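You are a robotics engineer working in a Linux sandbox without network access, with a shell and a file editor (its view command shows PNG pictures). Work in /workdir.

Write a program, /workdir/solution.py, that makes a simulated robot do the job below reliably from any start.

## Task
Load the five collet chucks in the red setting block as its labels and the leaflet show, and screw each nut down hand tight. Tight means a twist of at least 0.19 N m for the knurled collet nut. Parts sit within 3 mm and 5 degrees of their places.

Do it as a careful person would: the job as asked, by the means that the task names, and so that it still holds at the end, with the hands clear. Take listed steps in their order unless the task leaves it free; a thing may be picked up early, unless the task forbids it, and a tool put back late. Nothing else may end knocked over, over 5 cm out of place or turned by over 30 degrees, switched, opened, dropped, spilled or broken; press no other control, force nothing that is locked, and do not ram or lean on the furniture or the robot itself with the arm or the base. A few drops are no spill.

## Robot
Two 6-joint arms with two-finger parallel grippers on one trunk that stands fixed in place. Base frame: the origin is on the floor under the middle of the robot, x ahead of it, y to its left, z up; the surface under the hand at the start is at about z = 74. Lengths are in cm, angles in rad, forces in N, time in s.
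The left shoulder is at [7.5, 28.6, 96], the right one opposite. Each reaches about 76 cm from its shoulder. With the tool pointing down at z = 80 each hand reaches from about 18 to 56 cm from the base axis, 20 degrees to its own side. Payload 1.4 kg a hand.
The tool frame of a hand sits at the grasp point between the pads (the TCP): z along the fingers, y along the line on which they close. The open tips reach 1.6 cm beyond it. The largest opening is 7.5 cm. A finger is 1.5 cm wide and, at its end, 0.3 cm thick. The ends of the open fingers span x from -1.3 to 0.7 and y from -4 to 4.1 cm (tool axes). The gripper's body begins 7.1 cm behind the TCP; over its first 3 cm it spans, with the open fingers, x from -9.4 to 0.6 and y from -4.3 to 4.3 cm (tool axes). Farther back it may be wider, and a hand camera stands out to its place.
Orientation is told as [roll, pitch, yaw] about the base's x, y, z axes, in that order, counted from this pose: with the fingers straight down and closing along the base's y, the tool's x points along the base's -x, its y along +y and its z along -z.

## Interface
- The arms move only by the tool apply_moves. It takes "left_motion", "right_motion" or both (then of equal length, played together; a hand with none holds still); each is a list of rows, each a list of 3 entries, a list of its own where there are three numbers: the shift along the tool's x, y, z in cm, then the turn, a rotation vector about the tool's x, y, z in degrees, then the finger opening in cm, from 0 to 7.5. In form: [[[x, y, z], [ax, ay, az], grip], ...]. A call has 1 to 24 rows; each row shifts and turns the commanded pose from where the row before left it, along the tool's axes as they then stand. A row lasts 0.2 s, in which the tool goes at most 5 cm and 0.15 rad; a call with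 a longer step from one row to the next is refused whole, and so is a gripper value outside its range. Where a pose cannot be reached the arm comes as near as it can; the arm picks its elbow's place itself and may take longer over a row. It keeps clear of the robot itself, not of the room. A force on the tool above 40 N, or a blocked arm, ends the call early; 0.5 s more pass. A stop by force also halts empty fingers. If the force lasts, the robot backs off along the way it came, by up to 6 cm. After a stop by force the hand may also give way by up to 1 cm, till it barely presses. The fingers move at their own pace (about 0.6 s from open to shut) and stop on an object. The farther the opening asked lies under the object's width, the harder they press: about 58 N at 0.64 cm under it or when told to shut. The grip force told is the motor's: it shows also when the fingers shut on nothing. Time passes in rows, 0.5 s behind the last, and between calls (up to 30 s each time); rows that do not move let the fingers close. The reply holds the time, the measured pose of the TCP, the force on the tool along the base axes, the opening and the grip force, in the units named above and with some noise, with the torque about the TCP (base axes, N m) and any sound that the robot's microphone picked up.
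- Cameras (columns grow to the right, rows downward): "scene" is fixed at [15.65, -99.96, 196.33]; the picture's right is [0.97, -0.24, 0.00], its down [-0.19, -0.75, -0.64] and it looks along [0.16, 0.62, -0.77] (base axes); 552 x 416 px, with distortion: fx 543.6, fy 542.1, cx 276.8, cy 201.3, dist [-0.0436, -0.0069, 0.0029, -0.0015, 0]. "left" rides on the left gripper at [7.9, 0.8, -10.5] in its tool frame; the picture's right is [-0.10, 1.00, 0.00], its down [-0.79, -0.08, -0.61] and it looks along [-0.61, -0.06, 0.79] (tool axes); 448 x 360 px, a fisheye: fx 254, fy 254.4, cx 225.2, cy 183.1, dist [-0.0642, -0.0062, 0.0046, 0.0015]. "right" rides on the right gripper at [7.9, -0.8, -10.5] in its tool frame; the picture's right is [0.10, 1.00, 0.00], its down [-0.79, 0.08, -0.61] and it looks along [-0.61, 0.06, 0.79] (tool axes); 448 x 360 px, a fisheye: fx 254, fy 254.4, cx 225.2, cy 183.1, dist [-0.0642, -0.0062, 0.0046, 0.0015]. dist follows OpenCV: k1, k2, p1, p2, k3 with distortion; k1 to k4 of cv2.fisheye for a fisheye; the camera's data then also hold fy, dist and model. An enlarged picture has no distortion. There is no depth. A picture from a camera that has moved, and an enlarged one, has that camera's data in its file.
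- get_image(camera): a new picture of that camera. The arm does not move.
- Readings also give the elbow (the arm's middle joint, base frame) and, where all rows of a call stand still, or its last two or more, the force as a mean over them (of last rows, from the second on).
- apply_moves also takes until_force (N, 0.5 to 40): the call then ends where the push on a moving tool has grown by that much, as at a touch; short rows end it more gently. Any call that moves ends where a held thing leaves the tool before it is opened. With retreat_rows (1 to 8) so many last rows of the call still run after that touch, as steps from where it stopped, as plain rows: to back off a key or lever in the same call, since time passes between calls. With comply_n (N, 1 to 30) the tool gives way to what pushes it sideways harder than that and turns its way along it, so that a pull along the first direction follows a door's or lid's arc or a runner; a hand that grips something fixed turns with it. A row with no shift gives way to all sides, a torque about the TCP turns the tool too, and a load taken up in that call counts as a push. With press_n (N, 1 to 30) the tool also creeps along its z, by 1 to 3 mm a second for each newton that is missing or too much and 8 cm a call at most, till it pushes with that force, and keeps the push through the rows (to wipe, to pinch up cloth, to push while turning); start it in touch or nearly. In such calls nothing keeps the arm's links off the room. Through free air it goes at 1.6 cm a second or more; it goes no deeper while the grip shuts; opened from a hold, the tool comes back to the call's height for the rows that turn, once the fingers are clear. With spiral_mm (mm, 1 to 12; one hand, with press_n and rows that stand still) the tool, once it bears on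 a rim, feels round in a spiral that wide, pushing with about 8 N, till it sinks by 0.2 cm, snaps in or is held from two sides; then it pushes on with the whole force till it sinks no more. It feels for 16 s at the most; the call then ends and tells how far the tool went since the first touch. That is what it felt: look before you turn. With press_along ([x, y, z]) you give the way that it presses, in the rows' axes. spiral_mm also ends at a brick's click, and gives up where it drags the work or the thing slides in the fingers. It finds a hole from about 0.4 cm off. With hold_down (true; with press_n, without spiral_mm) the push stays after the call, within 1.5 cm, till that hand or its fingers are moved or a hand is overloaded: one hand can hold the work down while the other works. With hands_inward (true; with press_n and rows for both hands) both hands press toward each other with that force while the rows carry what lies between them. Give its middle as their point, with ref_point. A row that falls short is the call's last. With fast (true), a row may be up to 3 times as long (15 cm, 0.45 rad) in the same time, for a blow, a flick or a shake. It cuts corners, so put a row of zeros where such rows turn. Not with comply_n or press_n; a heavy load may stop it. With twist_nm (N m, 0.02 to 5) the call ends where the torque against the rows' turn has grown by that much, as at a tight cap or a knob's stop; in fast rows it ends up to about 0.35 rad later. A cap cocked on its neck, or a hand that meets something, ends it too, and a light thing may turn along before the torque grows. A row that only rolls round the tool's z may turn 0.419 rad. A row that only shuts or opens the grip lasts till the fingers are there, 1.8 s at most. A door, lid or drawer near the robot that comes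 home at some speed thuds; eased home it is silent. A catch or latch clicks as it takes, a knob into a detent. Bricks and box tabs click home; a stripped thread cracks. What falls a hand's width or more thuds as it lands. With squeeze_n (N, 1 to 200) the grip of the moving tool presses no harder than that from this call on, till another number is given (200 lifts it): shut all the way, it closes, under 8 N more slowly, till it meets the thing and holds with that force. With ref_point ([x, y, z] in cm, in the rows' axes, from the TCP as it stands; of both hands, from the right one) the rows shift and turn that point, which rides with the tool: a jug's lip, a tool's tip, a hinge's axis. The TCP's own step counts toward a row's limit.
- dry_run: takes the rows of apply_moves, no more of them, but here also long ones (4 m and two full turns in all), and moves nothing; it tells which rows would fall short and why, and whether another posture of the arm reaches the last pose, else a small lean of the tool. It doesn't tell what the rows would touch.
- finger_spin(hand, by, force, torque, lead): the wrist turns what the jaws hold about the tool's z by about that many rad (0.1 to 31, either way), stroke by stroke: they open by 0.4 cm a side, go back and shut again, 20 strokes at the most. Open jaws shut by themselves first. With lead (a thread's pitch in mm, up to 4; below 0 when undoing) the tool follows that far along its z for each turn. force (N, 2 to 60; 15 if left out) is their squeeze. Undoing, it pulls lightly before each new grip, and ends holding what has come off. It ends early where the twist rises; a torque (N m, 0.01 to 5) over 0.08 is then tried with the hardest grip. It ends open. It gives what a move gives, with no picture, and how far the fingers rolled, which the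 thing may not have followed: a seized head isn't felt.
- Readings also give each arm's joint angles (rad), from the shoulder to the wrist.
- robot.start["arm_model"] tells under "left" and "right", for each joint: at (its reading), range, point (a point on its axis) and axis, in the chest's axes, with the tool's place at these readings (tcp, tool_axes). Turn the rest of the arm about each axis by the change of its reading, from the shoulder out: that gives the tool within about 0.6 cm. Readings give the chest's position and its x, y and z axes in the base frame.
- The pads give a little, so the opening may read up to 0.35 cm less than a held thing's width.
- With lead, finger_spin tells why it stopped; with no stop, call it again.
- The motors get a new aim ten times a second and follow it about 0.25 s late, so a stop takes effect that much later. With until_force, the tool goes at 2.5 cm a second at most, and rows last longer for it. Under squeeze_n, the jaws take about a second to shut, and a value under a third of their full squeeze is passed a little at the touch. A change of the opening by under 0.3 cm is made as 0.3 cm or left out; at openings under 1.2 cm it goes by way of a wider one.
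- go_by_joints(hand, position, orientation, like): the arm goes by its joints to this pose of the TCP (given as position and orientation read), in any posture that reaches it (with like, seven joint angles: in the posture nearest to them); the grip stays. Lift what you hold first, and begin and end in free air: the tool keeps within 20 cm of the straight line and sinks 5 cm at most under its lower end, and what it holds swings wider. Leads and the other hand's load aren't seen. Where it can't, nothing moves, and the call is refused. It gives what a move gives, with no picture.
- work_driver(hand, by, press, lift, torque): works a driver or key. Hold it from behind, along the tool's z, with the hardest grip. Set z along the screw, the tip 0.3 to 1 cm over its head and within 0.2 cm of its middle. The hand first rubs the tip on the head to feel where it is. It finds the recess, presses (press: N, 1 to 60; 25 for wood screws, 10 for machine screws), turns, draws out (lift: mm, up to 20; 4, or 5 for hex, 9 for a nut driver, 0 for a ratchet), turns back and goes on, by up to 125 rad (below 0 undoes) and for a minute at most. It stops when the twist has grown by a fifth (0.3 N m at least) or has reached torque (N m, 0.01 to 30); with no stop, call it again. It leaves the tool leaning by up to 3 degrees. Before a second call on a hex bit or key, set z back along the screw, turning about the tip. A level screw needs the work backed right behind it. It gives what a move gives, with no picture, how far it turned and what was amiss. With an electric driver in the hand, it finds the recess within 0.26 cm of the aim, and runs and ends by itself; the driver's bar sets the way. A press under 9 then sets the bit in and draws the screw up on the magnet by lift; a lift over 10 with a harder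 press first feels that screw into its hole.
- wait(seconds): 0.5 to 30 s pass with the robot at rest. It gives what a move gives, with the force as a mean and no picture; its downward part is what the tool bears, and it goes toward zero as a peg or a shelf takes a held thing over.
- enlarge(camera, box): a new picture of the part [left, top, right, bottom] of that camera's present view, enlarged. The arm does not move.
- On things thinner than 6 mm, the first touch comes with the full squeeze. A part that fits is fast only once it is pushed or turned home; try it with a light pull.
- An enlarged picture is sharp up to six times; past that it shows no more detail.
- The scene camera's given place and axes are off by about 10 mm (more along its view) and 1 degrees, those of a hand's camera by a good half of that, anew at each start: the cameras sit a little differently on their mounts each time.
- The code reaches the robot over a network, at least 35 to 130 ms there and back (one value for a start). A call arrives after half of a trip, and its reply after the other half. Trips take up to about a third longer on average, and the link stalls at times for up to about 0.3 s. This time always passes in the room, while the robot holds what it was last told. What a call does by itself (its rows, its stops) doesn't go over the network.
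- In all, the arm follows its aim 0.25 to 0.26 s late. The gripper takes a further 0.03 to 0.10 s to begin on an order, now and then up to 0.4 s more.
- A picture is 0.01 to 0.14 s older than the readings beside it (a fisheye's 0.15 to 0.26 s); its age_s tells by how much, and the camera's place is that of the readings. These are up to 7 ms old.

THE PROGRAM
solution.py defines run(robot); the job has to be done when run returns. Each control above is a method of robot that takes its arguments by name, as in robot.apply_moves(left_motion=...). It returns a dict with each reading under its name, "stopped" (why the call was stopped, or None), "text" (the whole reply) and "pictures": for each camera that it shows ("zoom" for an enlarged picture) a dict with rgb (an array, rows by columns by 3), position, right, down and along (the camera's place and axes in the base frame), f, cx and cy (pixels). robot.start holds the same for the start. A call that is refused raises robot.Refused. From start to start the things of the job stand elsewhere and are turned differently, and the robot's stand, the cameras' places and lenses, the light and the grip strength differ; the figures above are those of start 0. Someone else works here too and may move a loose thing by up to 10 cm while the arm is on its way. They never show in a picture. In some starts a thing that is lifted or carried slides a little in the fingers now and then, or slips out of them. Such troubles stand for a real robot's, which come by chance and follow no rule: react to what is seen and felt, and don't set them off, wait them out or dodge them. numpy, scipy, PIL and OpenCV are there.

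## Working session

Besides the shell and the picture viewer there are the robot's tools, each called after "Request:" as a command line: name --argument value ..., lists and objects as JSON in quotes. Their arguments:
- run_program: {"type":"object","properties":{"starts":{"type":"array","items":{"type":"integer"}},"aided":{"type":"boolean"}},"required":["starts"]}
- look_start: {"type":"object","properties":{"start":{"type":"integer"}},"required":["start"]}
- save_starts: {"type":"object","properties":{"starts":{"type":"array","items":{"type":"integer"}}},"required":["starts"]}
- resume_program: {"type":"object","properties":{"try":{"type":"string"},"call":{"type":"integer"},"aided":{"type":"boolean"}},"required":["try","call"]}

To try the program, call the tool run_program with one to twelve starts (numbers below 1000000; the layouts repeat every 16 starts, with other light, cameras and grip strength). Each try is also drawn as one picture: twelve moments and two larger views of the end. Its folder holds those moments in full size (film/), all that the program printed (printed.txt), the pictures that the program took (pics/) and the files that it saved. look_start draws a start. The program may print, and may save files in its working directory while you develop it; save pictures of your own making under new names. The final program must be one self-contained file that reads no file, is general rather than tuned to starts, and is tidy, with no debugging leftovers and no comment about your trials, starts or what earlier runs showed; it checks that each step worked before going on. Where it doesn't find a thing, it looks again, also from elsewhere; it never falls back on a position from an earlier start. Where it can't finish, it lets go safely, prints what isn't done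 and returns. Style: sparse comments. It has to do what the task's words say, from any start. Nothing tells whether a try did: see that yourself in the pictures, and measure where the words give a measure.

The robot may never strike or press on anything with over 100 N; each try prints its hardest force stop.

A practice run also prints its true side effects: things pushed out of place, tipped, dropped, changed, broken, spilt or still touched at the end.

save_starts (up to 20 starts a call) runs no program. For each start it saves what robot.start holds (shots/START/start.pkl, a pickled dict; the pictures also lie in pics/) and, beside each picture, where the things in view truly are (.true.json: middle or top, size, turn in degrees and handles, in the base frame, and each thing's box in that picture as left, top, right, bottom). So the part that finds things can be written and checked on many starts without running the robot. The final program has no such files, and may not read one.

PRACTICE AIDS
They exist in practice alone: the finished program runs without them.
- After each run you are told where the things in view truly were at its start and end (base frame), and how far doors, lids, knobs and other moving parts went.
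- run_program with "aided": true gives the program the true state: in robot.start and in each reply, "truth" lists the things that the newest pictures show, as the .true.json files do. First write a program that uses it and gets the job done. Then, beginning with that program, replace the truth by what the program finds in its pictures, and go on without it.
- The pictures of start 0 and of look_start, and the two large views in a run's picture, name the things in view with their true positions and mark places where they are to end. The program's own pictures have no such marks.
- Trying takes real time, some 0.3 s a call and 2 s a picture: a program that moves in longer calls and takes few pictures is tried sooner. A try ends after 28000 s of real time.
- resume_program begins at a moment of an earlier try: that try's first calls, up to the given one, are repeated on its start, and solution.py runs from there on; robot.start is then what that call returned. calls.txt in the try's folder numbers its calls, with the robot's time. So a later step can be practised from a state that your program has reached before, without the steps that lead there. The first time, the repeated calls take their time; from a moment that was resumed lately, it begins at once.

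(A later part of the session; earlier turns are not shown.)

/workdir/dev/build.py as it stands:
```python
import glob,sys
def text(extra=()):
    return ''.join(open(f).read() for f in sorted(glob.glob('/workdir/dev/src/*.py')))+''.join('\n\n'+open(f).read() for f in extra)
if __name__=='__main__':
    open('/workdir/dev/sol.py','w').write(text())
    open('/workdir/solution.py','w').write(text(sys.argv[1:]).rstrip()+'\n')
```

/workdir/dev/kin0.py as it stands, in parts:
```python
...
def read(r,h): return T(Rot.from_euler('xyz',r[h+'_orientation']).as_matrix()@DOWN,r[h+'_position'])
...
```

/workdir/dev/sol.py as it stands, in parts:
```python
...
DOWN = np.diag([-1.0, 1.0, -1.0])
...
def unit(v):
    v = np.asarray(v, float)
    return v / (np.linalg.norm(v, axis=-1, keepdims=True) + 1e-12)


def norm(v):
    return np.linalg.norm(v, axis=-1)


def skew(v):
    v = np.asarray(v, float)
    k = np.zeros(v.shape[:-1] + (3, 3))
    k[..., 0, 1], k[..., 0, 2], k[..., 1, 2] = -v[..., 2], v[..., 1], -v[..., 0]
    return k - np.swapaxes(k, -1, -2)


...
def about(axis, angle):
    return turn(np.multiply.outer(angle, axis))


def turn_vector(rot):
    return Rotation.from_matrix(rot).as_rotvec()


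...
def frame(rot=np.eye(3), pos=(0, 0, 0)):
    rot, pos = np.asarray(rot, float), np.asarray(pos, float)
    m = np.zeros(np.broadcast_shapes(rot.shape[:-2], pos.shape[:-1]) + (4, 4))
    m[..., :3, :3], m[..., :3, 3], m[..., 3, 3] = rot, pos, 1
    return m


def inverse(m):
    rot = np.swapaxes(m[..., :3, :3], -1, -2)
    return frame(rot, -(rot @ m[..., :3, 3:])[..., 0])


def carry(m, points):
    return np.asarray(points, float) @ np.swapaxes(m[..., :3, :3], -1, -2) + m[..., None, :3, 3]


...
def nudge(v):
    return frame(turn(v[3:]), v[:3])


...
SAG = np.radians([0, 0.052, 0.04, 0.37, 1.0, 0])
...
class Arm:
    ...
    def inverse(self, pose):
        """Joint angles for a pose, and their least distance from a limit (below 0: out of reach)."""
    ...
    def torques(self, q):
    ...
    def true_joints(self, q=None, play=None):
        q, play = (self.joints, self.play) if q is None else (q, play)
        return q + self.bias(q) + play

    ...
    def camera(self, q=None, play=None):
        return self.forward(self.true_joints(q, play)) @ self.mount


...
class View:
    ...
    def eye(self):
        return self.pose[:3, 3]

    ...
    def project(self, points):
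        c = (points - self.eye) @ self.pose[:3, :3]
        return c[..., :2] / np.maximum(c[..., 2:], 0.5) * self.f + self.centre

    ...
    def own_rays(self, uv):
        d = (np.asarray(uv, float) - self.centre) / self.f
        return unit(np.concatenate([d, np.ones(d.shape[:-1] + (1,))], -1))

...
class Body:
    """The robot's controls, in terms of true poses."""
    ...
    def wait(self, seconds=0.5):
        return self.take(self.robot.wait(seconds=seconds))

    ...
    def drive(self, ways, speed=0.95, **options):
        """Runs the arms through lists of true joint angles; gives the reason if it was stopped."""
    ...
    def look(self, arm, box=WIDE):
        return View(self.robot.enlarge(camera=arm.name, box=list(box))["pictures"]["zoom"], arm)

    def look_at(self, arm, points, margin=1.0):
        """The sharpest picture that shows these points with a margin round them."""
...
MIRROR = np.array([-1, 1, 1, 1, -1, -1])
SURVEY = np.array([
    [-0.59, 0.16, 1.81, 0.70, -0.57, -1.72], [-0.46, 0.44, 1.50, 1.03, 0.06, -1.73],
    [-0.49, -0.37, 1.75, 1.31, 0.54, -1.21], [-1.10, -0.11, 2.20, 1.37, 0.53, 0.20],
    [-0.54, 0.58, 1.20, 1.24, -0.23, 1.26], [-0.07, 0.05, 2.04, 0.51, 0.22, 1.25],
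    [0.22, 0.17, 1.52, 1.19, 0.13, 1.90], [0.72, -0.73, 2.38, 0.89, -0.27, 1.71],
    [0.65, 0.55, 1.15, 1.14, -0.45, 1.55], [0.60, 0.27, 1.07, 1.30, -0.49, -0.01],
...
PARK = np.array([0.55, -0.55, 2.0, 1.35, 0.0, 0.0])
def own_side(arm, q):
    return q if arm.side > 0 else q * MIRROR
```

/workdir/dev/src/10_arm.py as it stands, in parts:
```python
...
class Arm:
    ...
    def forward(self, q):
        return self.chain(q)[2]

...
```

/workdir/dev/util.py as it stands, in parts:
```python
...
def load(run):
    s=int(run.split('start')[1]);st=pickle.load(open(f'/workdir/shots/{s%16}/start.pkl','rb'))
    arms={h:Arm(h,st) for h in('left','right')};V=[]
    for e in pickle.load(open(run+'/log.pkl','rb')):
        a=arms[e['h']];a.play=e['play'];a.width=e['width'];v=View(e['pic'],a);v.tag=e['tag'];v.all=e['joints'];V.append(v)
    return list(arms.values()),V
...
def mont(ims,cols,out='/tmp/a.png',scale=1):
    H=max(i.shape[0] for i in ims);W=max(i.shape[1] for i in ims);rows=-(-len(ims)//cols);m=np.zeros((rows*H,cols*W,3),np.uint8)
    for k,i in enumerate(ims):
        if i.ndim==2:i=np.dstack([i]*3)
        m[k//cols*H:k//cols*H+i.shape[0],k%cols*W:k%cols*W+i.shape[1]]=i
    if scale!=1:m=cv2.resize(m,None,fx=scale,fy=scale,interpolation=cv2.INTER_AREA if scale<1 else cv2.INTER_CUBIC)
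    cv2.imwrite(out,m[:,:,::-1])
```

View /tmp/a.png

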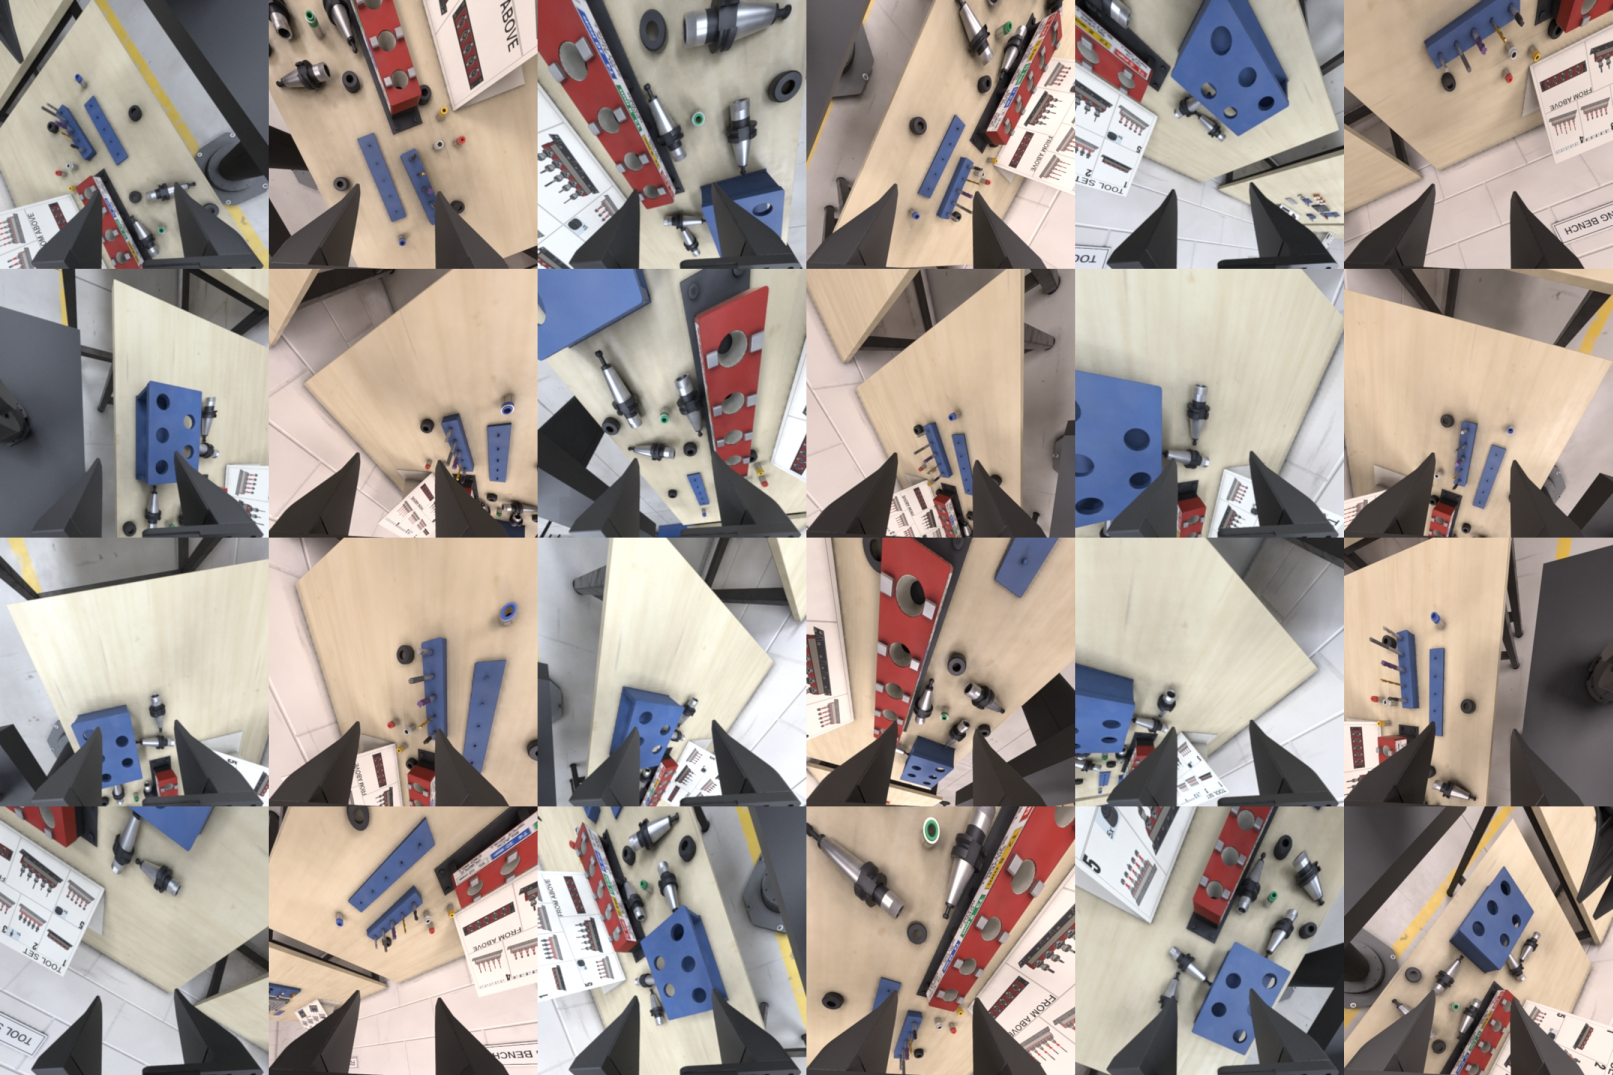

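View /tmp/b.png

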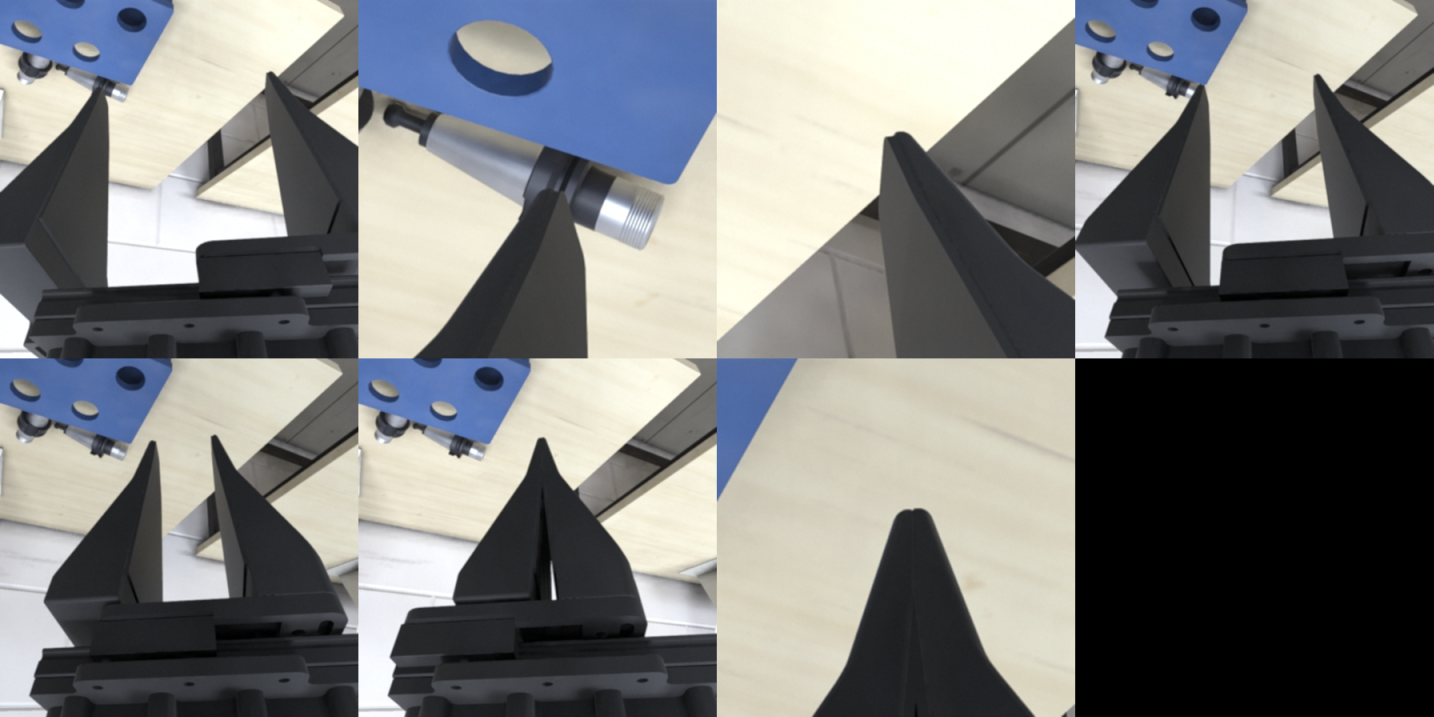

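```bash
cd /workdir/dev && cat > src/30_calib.py <<'EOF'
# ---------------------------------------------------------------- calibration

FACINGS = (np.array([[0.0, -1, 0], [-1, 0, 0], [0, 0, -1]]).T,
           np.array([[0.0, -1, 0], [-0.42, 0, -0.907], [0.907, 0, -0.42]]).T)
FINGERTIP = np.array([0.62, 0.14, 1.55])
ARM_SPREAD = np.r_[np.radians([1.5, 0.5, 0.7, 2, 2, 3]), [0.55] * 3, np.radians([0.6] * 3), np.radians([0.02, 0.02, 0.15, 0.5])]
VIEW_SPREAD = np.r_[[0.025] * 3, [0.001] * 3]


def finger_mask(views):
    """What stays dark in all pictures of one camera."""
    bright = np.sort([v.rgb.max(-1) for v in views], axis=0)[-2:].mean(0)
    level = np.median(bright[-30:, np.r_[20:90, -90:-20]])
    return bright, (level + np.median(bright[:200])) / 2


def fingertips(views):
    """Pixels of the two open fingers' ends."""
    bright, level = finger_mask(views)
    fine = cv2.resize(bright.astype(np.float32), None, fx=4, fy=4, interpolation=cv2.INTER_CUBIC) < level
    labels = ndimage.label(fine)[0]
    tips = []
    for side in (-1, 1):
        v = views[0]
        root = v.project(carry(v.tool, [[0, side * 5.2, -4.0]])[0])
        rows, cols = np.nonzero(labels == labels[int(root[1] * 4), int(root[0] * 4)])
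        own = np.sign(cols - fine.shape[1] / 2) == side
        top = own & (rows < rows[own].min() + 6)
        tips.append((np.array([cols[top].mean(), rows[own].min()]) + 0.5) / 4 - 0.5)
    return np.array(tips)


def features(view, mask):
    """Upright SIFT features of the picture as seen square on to the bench, and to the leaflet."""
    sift = cv2.SIFT_create(nfeatures=700, contrastThreshold=0.012, enable_precise_upscale=True)
    grey = cv2.cvtColor(view.rgb, cv2.COLOR_RGB2GRAY)
    own = np.array([[view.f, 0, view.centre[0]], [0, view.f, view.centre[1]], [0, 0, 1]])
    out = []
    for facing, f in zip(FACINGS, (190, 215)):
        lens = np.array([[f, 0, 300], [0, f, 300], [0, 0, 1.0]])
        back = own @ view.pose[:3, :3].T @ facing @ np.linalg.inv(lens)
        u, v = np.meshgrid(np.arange(600.0), np.arange(600.0))
        ahead = back[2, 0] * u + back[2, 1] * v + back[2, 2] > 0.2
        flags = cv2.INTER_LINEAR | cv2.WARP_INVERSE_MAP
        seen = ((cv2.warpPerspective(mask, back, (600, 600), flags=flags) > 250) & ahead).astype(np.uint8)
        left, top, wide, high = cv2.boundingRect(seen)
        rays, codes = np.zeros((0, 3)), np.zeros((0, 128), np.float32)
        if min(wide, high) > 30:
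            part = np.s_[top:top + high, left:left + wide]
            flat = cv2.warpPerspective(grey, back, (600, 600), flags=flags, borderMode=cv2.BORDER_REPLICATE)[part]
            flat = cv2.GaussianBlur(flat, (0, 0), 0.5)
            points = {k.pt: cv2.KeyPoint(*k.pt, k.size, 0, k.response, k.octave)
                      for k in sift.detect(flat, seen[part]) if k.size < 9}
            if points:
                points, codes = sift.compute(flat, list(points.values()))
                rays = unit(np.array([(k.pt[0] + left, k.pt[1] + top, 1) for k in points]) @ (np.linalg.inv(own) @ back).T)
                codes = np.sqrt(codes / (codes.sum(1, keepdims=True) + 1e-9))
        out.append((rays, codes))
    return out


def pair_up(a, b, view_a, view_b, slack):
    """Indices of features that look alike and whose rays nearly meet ahead of both cameras."""
    if min(len(a[0]), len(b[0])) < 5:
        return []
    ra, rb = a[0] @ view_a.pose[:3, :3].T, b[0] @ view_b.pose[:3, :3].T
    base = unit(view_b.eye - view_a.eye)
    likeness = a[1] @ b[1].T
    likeness[abs(unit(np.cross(ra, base)) @ rb.T) > slack] = 0
    likeness[(ra @ base)[:, None] < (rb @ base)[None] - slack] = 0
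    rows, best = np.arange(len(ra)), likeness.argmax(1)
    first, mutual = likeness[rows, best], likeness.argmax(0)[best] == rows
    likeness[rows, best] = 0
    good = mutual & (first > 0.89) & (1 - first < 0.6 * (1 - np.maximum(likeness.max(1), 0.8)))
    return list(zip(rows[good], best[good]))


def find_tracks(views, found, slack):
    """Rows of (track, view) and the rays that go with them."""
    parent = {}

    def root(node):
        while parent.setdefault(node, node) != node:
            node = parent[node]
        return node

    for (i, j), k in itertools.product(itertools.combinations(range(len(views)), 2), range(len(FACINGS))):
        pairs = pair_up(found[i][k], found[j][k], views[i], views[j], slack)
        for a, b in pairs if len(pairs) > 3 else ():
            parent[root((i, k, a))] = root((j, k, b))
    groups = {}
    for node in list(parent):
        groups.setdefault(root(node), []).append(node)
    groups = [g for g in groups.values() if len({n[0] for n in g}) == len(g)]
    index = np.array([(t, n[0]) for t, g in enumerate(groups) for n in g]).reshape(-1, 2)
    return index[:, 0], index[:, 1], np.array([found[i][k][0][a] for g in groups for i, k, a in g])


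def across(rays):
    first = unit(np.cross(rays, Y))
    return np.stack([first, np.cross(rays, first)], -2)


def camera_rates(view):
    """How the camera moves, in its own axes, with each unknown of its arm."""
    arm = view.arm
    points, axes, _ = arm.chain(arm.true_joints(view.joints, view.play))
    rot = view.pose[:3, :3]
    joints = np.vstack([(np.cross(axes, view.eye - points) @ rot).T, (axes @ rot).T])
    return np.hstack([joints, np.eye(6), (joints * arm.torques(view.joints))[:, 1:5]])


def adjust(views, arms, tracks, tips, scales):
    """Bundle adjustment over the arms' joint offsets, sag and camera mounts; gives the points that fit."""
    point, shot, rays = tracks
    n, m, size = len(views), point.max() + 1, len(ARM_SPREAD)
    planes, loose = across(rays), np.zeros((n, 6))
    spread = np.r_[np.tile(ARM_SPREAD, 2), np.tile(VIEW_SPREAD, n)]
    for view in views:
        view.pose = view.arm.camera(view.joints, view.play)
    poses = np.array([v.pose for v in views])[shot]
    world = (poses[:, :3, :3] @ rays[..., None])[..., 0]
    flat = np.eye(3) - world[:, :, None] * world[:, None, :]
    lhs, rhs = np.zeros((m, 3, 3)) + 1e-4 * np.eye(3), np.zeros((m, 3, 1)) + 1e-4 * np.array([[55], [0], [76]])
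    np.add.at(lhs, point, flat)
    np.add.at(rhs, point, flat @ poses[:, :3, 3:])
    cloud = np.linalg.solve(lhs, rhs)[..., 0]
    for scale in scales:
        poses = np.array([v.pose for v in views])[shot]
        back = np.swapaxes(poses[:, :3, :3], 1, 2)
        seen = (back @ (cloud[point] - poses[:, :3, 3])[..., None])[..., 0]
        far, way = norm(seen), unit(seen)
        error = (planes @ way[..., None])[..., 0]
        good = (norm(error) < 5 * scale) & (far > 10) & (far < 130) & ((way * rays).sum(1) > 0.5)
        weight = good / np.sqrt(1 + (norm(error) / scale) ** 2) / scale
        rate = planes @ (np.eye(3) - way[:, :, None] * way[:, None, :]) * (weight / far)[:, None, None]
        by_point = rate @ back
        values = np.concatenate([-rate, rate @ skew(seen), by_point], 2)
        columns = np.hstack([6 * shot[:, None] + np.arange(6), 6 * n + 3 * point[:, None] + np.arange(3)])
        jac = sparse.csr_matrix((values.ravel(), np.repeat(columns, 2, 0).ravel(), np.arange(0, values.size + 1, 9)),
                                shape=(2 * len(point), 6 * n + 3 * m))
        hess, grad = (jac.T @ jac).tocsr(), jac.T @ (error * weight[:, None]).ravel()
        blocks = np.zeros((m, 3, 3)) + 1e-2 * np.eye(3)
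        np.add.at(blocks, point, np.swapaxes(by_point, 1, 2) @ by_point)
        soft = sparse.bsr_matrix((np.linalg.inv(blocks), np.arange(m), np.arange(m + 1))).tocsr()
        mixed = hess[:6 * n, 6 * n:]
        chain = np.hstack([np.zeros((6 * n, 2 * size)), np.eye(6 * n)])
        for i, view in enumerate(views):
            chain[6 * i:6 * i + 6, size * arms.index(view.arm):][:, :size] = camera_rates(view)
        lhs = chain.T @ (hess[:6 * n, :6 * n] - mixed @ soft @ mixed.T).toarray() @ chain + np.diag(spread ** -2)
        state = []
        for arm in arms:
            off = inverse(arm.given_mount) @ arm.mount
            state += [arm.offsets, off[:3, 3], turn_vector(off[:3, :3]), (arm.sag - SAG)[1:5]]
        rhs = chain.T @ (grad[:6 * n] - mixed @ (soft @ grad[6 * n:])) + np.concatenate(state + [loose.ravel()]) / spread ** 2
        for k, arm in enumerate(arms):
            part = slice(size * k + 6, size * k + 12)
            for side, ray in zip((-1, 1), tips[arm]):
                tip = carry(inverse(arm.mount), [(FINGERTIP + 3.75 * Y) * [1, side, 1]])[0]
                rows = across(ray) @ np.hstack([-np.eye(3), skew(tip)]) / 0.03
                lhs[part, part] += rows.T @ rows
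                rhs[part] += rows.T @ (across(ray) @ tip / 0.03)
        step = -np.linalg.solve(lhs, rhs)
        cloud -= (soft @ (grad[6 * n:] + mixed.T @ (chain @ step))).reshape(-1, 3)
        loose += step[2 * size:].reshape(-1, 6)
        for arm, part in zip(arms, step[:2 * size].reshape(2, -1)):
            arm.offsets, arm.mount = arm.offsets + part[:6], arm.mount @ nudge(part[6:12])
            arm.sag[1:5] += part[12:]
        for view, extra in zip(views, loose):
            view.pose = view.arm.camera(view.joints, view.play) @ nudge(extra)
    fits = np.bincount(point, good & (norm(error) < 2 * scales[-1]), m) >= 3
    return cloud[fits]


def calibrate(views, arms):
    """Learns the errors of both arms from overlapping pictures; gives a cloud of points of the scene."""
    masks, tips = {}, {}
    for arm in arms:
        own = [v for v in views if v.arm is arm]
        bright, level = finger_mask(own)
        masks[arm] = cv2.erode(np.uint8(bright > level) * 255, np.ones((11, 11), np.uint8), borderValue=0)
        tips[arm] = own[0].own_rays(fingertips(own))
    found = [features(v, masks[v.arm]) for v in views]
    adjust(views, arms, find_tracks(views, found, 0.16), tips, np.repeat([0.05, 0.025, 0.012, 0.006, 0.003], 3))
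    return adjust(views, arms, find_tracks(views, found, 0.012), tips, np.repeat([0.004, 0.002, 0.0012], 3))


EOF
python3 build.py x_data.py; cat > t_cal.py <<'EOF'
from util import *
import sol,time,sys
for s in map(int,sys.argv[1:]):
    arms,V=load(f'../runs/005_start{s}');S=[v for v in V if v.tag=='survey']
    t=time.time();cloud=calibrate(S,arms);print(s,len(cloud),'%.1fs'%(time.time()-t),'table z',np.median(cloud[(abs(cloud[:,2]-74)<.7),2]),(abs(cloud[:,2]-74)<.7).sum())
    for a in arms:
        off=inverse(a.given_mount)@a.mount
        own=[v for v in S if v.arm is a];r=own[0].own_rays(fingertips(own));w=r@a.mount[:3,:3].T;e=a.mount[:3,3]
        P=e+w*((np.array([-3.89,3.89])-e[1])/w[:,1])[:,None];P2=e+w*((1.55-e[2])/w[:,2])[:,None]
        print('  ',a.name,np.degrees(a.offsets),off[:3,3],np.degrees(turn_vector(off[:3,:3])),np.degrees(a.sag[1:5]),P2[:,:2].ravel())
EOF
python3 t_cal.py 0 4 6 7 & python3 t_cal.py 8 9 11 13 > /tmp/o2; wait; cat /tmp/o2
```

```text
0 303 3.5s table z 74.21475603557833 35
   left [-2.27 -0.17 -0.07 -2.41  2.16 -2.49] [-0.24 -0.3   0.35] [ 0.27 -0.15  0.07] [0.07 0.05 0.66 1.7 ] [ 0.63 -3.88  0.59  3.86]
   right [-1.07  0.25  0.64  0.38 -1.04  0.14] [-0.56 -0.01  0.44] [-0.27 -1.17  0.01] [0.05 0.05 0.49 0.39] [ 0.67 -3.96  0.58  3.9 ]
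4 157 3.1s table z 73.68693227150492 24
8 352 3.4s table z 74.06030615210055 52
   left [-2.25  0.14 -0.2  -3.61  0.25  0.87] [-0.52 -0.01 -0.6 ] [0.44 0.01 0.87] [0.06 0.06 0.59 1.12] [ 0.68 -3.95  0.6   3.89]
   right [-2.4   0.62 -0.43  2.16 -0.1  -1.57] [-0.1   0.12  1.38] [ 0.27 -0.22  0.2 ] [0.08 0.04 0.8  1.42] [ 0.66 -3.89  0.65  3.87]
9 323 3.6s table z 74.03728375540092 22
   left [ 0.87  0.53  0.37  0.44 -1.   -0.03] [ 0.16 -0.07  0.2 ] [ 0.66  0.04 -0.21] [0.07 0.05 0.71 1.08] [ 0.69 -3.89  0.65  3.88]
   right [ 0.29  0.78 -0.01 -0.66  0.87 -3.42] [-0.02  0.4   0.21] [ 0.06  0.45 -0.15] [0.06 0.04 0.51 0.6 ] [ 0.66 -3.92  0.65  3.92]
11 280 3.1s table z 73.97660002304872 12
   left [-0.26 -0.32  0.71  2.67  1.16  0.12] [ 0.49 -0.18 -0.8 ] [-0.94 -0.4   0.04] [0.07 0.04 0.32 1.55] [ 0.63 -3.92  0.62  3.9 ]
   right [0.1  0.06 0.19 2.62 0.2  2.82] [0.5  0.3  0.89] [ 0.42  0.36 -0.65] [0.06 0.05 0.61 1.16] [ 0.58 -3.9   0.64  3.96]
13 289 3.3s table z 74.03102026322993 21
   left [ 2.17  0.62  0.38  3.55 -1.04 -1.28] [-0.15  0.08  0.27] [ 0.24 -0.42  0.44] [0.07 0.05 0.64 1.37] [ 0.64 -3.93  0.59  3.88]
   right [ 1.81  0.23 -0.14 -0.58  0.07 -3.85] [ 0.33 -0.04  0.76] [ 0.5   0.26 -0.54] [0.05 0.04 0.57 1.2 ] [ 0.62 -3.9   0.63  3.92]Traceback (most recent call last):
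  File "/workdir/dev/t_cal.py", line 8, in <module>
    own=[v for v in S if v.arm is a];r=own[0].own_rays(fingertips(own));w=r@a.mount[:3,:3].T;e=a.mount[:3,3]
                                                       ~~~~~~~~~~^^^^^
  File "/workdir/dev/sol.py", line 281, in fingertips
    rows, cols = np.nonzero(labels == labels[int(root[1] * 4), int(root[0] * 4)])
                                      ~~~~~~^^^^^^^^^^^^^^^^^^^^^^^^^^^^^^^^^^^^
IndexError: index -4509 is out of bounds for axis 0 with size 1792
```

```bash
cd /workdir/dev && cat > /tmp/t.py <<'EOF'
import sys;sys.path.insert(0,'/workdir/dev')
from util import *
arms,V=load('/workdir/runs/005_start4');S=[v for v in V if v.tag=='survey']
ims=[]
for a in arms:
    own=[v for v in S if v.arm is a];b,l=finger_mask(own);t=fingertips(own);print(l,t)
    im=np.dstack([b]*3).astype(np.uint8);im[b<l,0]=200;ims.append(im)
mont(ims+[S[0].rgb,S[1].rgb],4)
EOF
python3 /tmp/t.py
```

```text
248.25 [[163.52  -0.38]
 [284.07 302.88]]
168.0 [[159.9  299.88]
 [299.92 311.38]]
```

View /tmp/a.png

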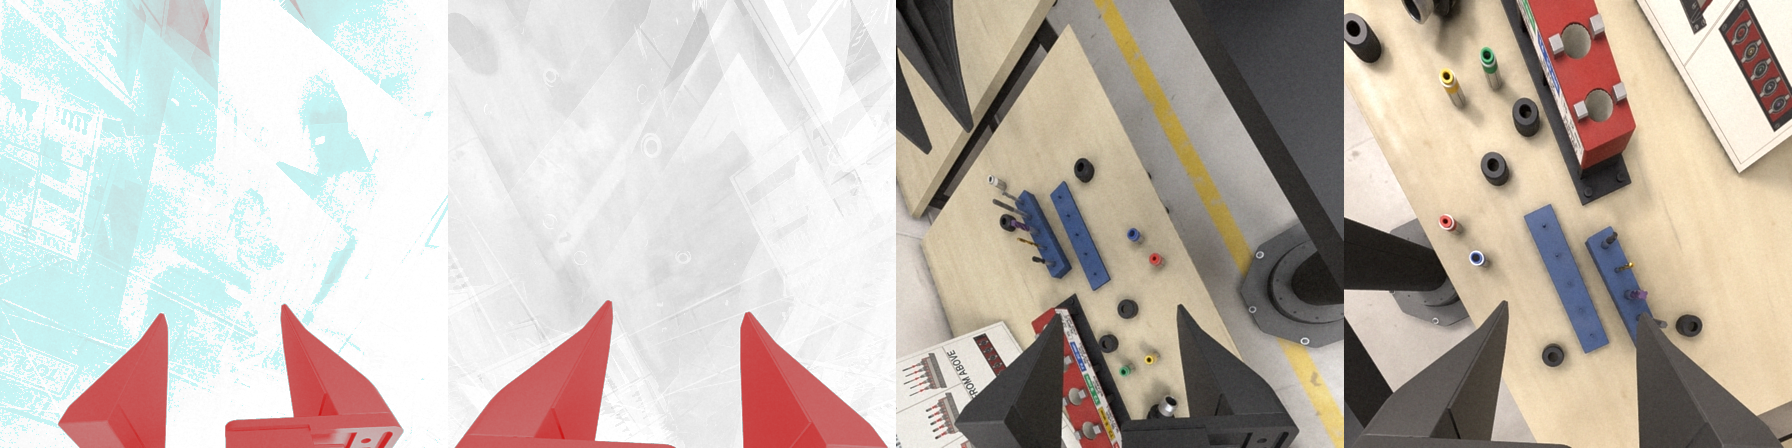

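```bash
cd /workdir/dev && python3 - <<'EOF'
import re
s=open('src/30_calib.py').read()
s=s.replace("""    level = np.median(bright[-30:, np.r_[20:90, -90:-20]])
    return bright, (level + np.median(bright[:200])) / 2""","""    return bright, (np.percentile(bright[-100:], 12) + np.median(bright[:200])) / 2""")
open('src/30_calib.py','w').write(s)
EOF
cat > x_geo.py <<'EOF'
def run(robot):
    import pickle,time
    t0=time.time()
    b=Body(robot);L,R=b.arms;log=[];views=[]
    def keep(v,tag):
        v.tag=tag;v.tools={a.name:(a.tool,a.width) for a in b.arms}
        log.append(dict(h=v.arm.name,tag=tag,rgb=v.rgb,f=v.f,centre=v.centre,pose=v.pose.copy(),joints=v.joints,play=v.play,tools=v.tools));return v
    b.drive({R:[own_side(R,PARK)]})
    for ql,qr in zip(SURVEY,SURVEY[::-1]):
        b.drive({L:[ql],R:[qr*MIRROR]})
        for a in b.arms: views.append(b.look(a))
    calibrate(views,b.arms)
    for v in views: keep(v,'survey')
    b.drive({R:[own_side(R,PARK)]});b.drive({L:[PARK]})
    rng=np.random.default_rng(0)
    PTS=np.array([[0,4,1.6],[0,-4,1.6],[-9.4,4.3,-7],[-9.4,-4.3,-7],[9.5,0,-9],[-4.3,0,-17],[-4.3,0,-24]])
    def pick(a,target,dirn,dist,avoid=None):
        q=own_side(a,rng.uniform([-1.5,-0.9,0.6,-1,-1.3,-1.9],[1.2,1.4,2.9,1.45,1.3,1.9],(150000,6)))
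        M=a.forward(q);P=carry(M,PTS);C=M@a.mount;c=np.einsum('ni,nij->nj',target-C[:,:3,3],C[:,:3,:3])
        ok=(P[...,2].min(1)>88.5)&(P[...,0].max(1)<58)&(P[...,0].min(1)>14)&(c[:,2]>1)&(abs(c[:,0]/c[:,2])<.3)&(c[:,1]/c[:,2]<-.3)&(c[:,1]/c[:,2]>-.6)
        if avoid is not None: ok&=(norm(P[:,:,None]-avoid).min((1,2))>11)
        cost=norm(C[:,:3,3]-(target+unit(dirn)*dist))+1e3*~ok
        for i in np.argsort(cost)[:50]:
            Pm=carry(a.forward(np.linspace(a.true_joints(),q[i],15)),PTS)
            if Pm[...,2].min()>88 and Pm[...,0].max()<60 and (avoid is None or norm(Pm[:,:,None]-avoid).min()>9): return q[i]
    th=robot.start['truth']
    def shoot(a,name,c,size,dirs):
        for d in dirs:
            q=pick(a,c,np.array(d,float),20)
            if q is None: continue
            b.drive({a:[q]});b.wait();keep(b.look_at(a,[c],size),name)
    if th[0]['centre'][0]<27:
        shoot(R,'lycollet',np.array([57.3,-30.6,74.9]),2.2,[(-.5,.3,1),(-.5,-1,.8),(-1,0,.7)])
        shoot(R,'nut',np.array([61.3,-29.7,75.1]),2.2,[(-.1,-.2,1)])
        shoot(R,'collet',np.array([29.9,-43.1,75.8]),2.2,[(0,0,1),(1,.5,.6),(0,1,.6)])
        for y in (-33.4,-37.4,-41.4,-45.3,-49.3):
            shoot(R,'cutter',np.array([47.5,y,79.5]),5.5,[(-1,0,.5)]);keep(b.look_at(R,[[47.5,y,81.5]],2.8),'cuttertop')
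        shoot(R,'stand',np.array([45,-41,76.]),11,[(0,0,1),(-1,-1,1)])
        b.drive({R:[own_side(R,PARK)]})
        shoot(L,'chuck',np.array([42.7,.8,76.2]),6.8,[(0,0,1),(-1,1,1.2),(-1,-1,1)])
        keep(b.look_at(L,[[39.5,-2.6,76.2]],2.6),'nose')
        shoot(L,'chuck',np.array([28.1,-1.7,75.9]),6.8,[(0,0,1),(1,1,1)])
        keep(b.look_at(L,[[31,2,77.2]],2.6),'nose')
        shoot(L,'pocket',np.array([50,3,81.]),3,[(0,0,1),(-1,0,1),(0,1,.7)])
    else:
        shoot(L,'standing',np.array([32.7,33.1,84.5]),3.5,[(0,0,1),(1,-1,.4),(0,1,.4),(1,1,.5),(-1,-1,.5)])
        shoot(R,'lycollet',np.array([45.3,-23.6,75]),2.2,[(-.3,0,1),(-1,0,.7),(0,-1,.7)])
        b.drive({L:[PARK]})
        for w,yaw,pit in [(7.5,0,0),(7.5,1.57,0),(2,1.57,0),(2,0.8,0),(2,0,0),(2,-.7,0)]:
            M=frame(about(Z,yaw)@DOWN,[33,-17,97]);q,room=R.inverse(M);R.grip=w
            if room<0: print('noroom',yaw);continue
            b.drive({R:[q]})
            if w==7.5 and yaw==0:
                ql=pick(L,np.array([36,-17,102.]),np.array([0,1,0]),33,carry(M,PTS));b.drive({L:[ql]})
            b.wait();keep(b.look_at(L,carry(R.tool,[[0,0,-8]]),13),'hand');keep(b.look_at(L,carry(R.tool,[[-3,0,-3]]),6.5),'hand')
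    pickle.dump((log,{a.name:(a.offsets,a.mount,a.sag) for a in b.arms}),open('geo.pkl','wb'))
EOF
python3 build.py x_geo.py; python3 t_cal.py 4 6 7
```

```text
4 341 3.8s table z 73.85735779579582 28
   left [-1.25  0.18 -0.21 -2.82  2.84 -3.71] [ 0.08  0.1  -0.63] [-0.04  0.02 -0.69] [0.06 0.06 0.49 1.02] [ 0.57 -3.91  0.59  3.93]
   right [-0.72  0.34 -0.54 -1.05  0.9  -1.72] [-0.27  0.19  1.24] [ 0.52 -0.3   0.44] [0.06 0.04 0.72 1.43] [ 0.66 -3.88  0.6   3.82]
6 328 3.5s table z 73.88632453306275 36
   left [-0.18  0.26  0.62 -1.99 -0.01 -1.91] [0.46 0.32 0.93] [-0.52 -0.11  0.25] [0.06 0.06 0.58 0.94] [ 0.63 -3.96  0.6   3.92]
   right [-0.74  0.25  0.02 -0.53  1.23 -0.55] [ 0.51  0.38 -0.76] [-0.24 -0.11  0.68] [0.07 0.04 0.79 1.3 ] [ 0.66 -3.9   0.66  3.87]
7 334 3.5s table z 73.98760096902234 40
   left [-0.31 -0.18  0.44 -0.95 -0.49 -0.79] [ 0.11  0.33 -0.46] [ 0.4  -0.01  0.46] [0.07 0.05 0.59 1.21] [ 0.57 -3.92  0.56  3.9 ]
   right [-1.   -0.29  0.55  0.14  0.91  2.13] [ 0.24  0.36 -0.02] [ 0.47 -0.07  0.79] [0.06 0.04 0.72 1.13] [ 0.69 -3.91  0.61  3.84]
```

Request:
run_program --starts '[0,1]' --aided true

```text
start 0: the program ran to its end; ended at 165 s after 115 calls; force stops 0; side effects: none; picture: runs/006_start0/film.png
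truly, at the start (base frame, cm): collet chuck middle [26.6, 31.9, 75.9], turned -30.0 degrees; red collet middle [63.2, -41.4, 75.8], turned 23.0 degrees; gold twist drill middle [47.3, -37.4, 79.0], turned -86.0 degrees; collet chuck middle [41.9, 37.4, 76.2], turned -117.0 degrees; yellow collet middle [57.3, -30.6, 74.9], turned 61.0 degrees; silver slot drill middle [48.1, -49.3, 78.0], turned -86.0 degrees; collet chuck middle [42.7, 0.8, 76.2], turned -44.0 degrees; green collet middle [56.8, -38.1, 75.8], turned -51.0 degrees; grey reamer middle [47.9, -45.3, 79.6], turned -86.0 degrees; collet chuck middle [28.1, -1.7, 75.9], turned 134.0 degrees; blue collet middle [29.9, -43.1, 75.8], turned -128.0 degrees; black spot drill middle [47.0, -33.4, 78.4], turned -86.0 degrees; collet chuck middle [57.0, 24.5, 75.9], turned 113.0 degrees; white collet middle [39.8, -7.7, 75.8], turned -10.0 degrees; purple end mill middle [47.6, -41.4, 78.5], turned -86.0 degrees; knurled collet nut middle [61.3, -29.7, 75.1], turned -138.0 degrees
truly, at the end (base frame, cm): collet chuck middle [26.6, 31.9, 75.9], turned -30.0 degrees; red collet middle [63.2, -41.4, 75.8], turned 23.0 degrees; gold twist drill middle [47.3, -37.4, 79.0], turned -86.0 degrees; collet chuck middle [41.9, 37.4, 76.2], turned -117.0 degrees; yellow collet middle [57.3, -30.6, 74.9], turned 61.0 degrees; silver slot drill middle [48.1, -49.3, 78.0], turned -86.0 degrees; collet chuck middle [42.7, 0.8, 76.2], turned -44.0 degrees; green collet middle [56.8, -38.1, 75.8], turned -51.0 degrees; grey reamer middle [47.9, -45.3, 79.6], turned -86.0 degrees; collet chuck middle [28.1, -1.7, 75.9], turned 134.0 degrees; blue collet middle [29.9, -43.1, 75.8], turned -128.0 degrees; black spot drill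 middle [47.0, -33.4, 78.4], turned -86.0 degrees; collet chuck middle [57.0, 24.5, 75.9], turned 113.0 degrees; white collet middle [39.8, -7.7, 75.8], turned -10.0 degrees; purple end mill middle [47.6, -41.4, 78.5], turned -86.0 degrees; knurled collet nut middle [61.3, -29.7, 75.1], turned -138.0 degrees

start 1: the program ran to its end; ended at 132 s after 93 calls; force stops 0; side effects: none; picture: runs/006_start1/film.png
truly, at the start (base frame, cm): collet chuck middle [40.3, 26.1, 75.9], turned 63.0 degrees; red collet middle [62.5, -8.8, 75.8], turned 78.0 degrees; gold twist drill middle [50.5, -19.2, 79.0], turned -101.0 degrees; collet chuck middle [32.7, 33.1, 81.0], turned -13.0 degrees; yellow collet middle [45.3, -23.6, 75.0], turned -90.0 degrees; silver slot drill middle [48.2, -31.0, 78.0], turned -101.0 degrees; collet chuck middle [26.4, 20.1, 76.2], turned -147.0 degrees; green collet middle [60.6, -3.5, 75.8], turned -149.0 degrees; grey reamer middle [49.0, -27.1, 79.6], turned -101.0 degrees; collet chuck middle [38.2, 59.5, 76.2], turned -86.0 degrees; blue collet middle [34.0, -7.9, 75.8], turned -33.0 degrees; black spot drill middle [51.3, -15.3, 78.4], turned -101.0 degrees; collet chuck middle [52.2, 38.2, 76.2], turned 8.0 degrees; white collet middle [26.6, -18.7, 75.8], turned 159.0 degrees; purple end mill middle [49.8, -23.1, 78.5], turned -101.0 degrees; knurled collet nut middle [37.3, 16.2, 75.1], turned 150.0 degrees
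truly, at the end (base frame, cm): collet chuck middle [40.3, 26.1, 75.9], turned 63.0 degrees; red collet middle [62.5, -8.8, 75.8], turned 78.0 degrees; gold twist drill middle [50.5, -19.2, 79.0], turned -101.0 degrees; collet chuck middle [32.7, 33.1, 81.0], turned -13.0 degrees; yellow collet middle [45.3, -23.6, 75.0], turned -90.0 degrees; silver slot drill middle [48.2, -31.0, 78.0], turned -101.0 degrees; collet chuck middle [26.4, 20.1, 76.2], turned -147.0 degrees; green collet middle [60.6, -3.5, 75.8], turned -149.0 degrees; grey reamer middle [49.0, -27.1, 79.6], turned -101.0 degrees; collet chuck middle [38.2, 59.5, 76.2], turned -86.0 degrees; blue collet middle [34.0, -7.9, 75.8], turned -33.0 degrees; black spot drill middle [51.3, -15.3, 78.4], turned -101.0 degrees; collet chuck middle [52.2, 38.2, 76.2], turned 8.0 degrees; white collet middle [26.6, -18.7, 75.8], turned 159.0 degrees; purple end mill middle [49.8, -23.1, 78.5], turned -101.0 degrees; knurled collet nut middle [37.3, 16.2, 75.1], turned 150.0 degrees
```

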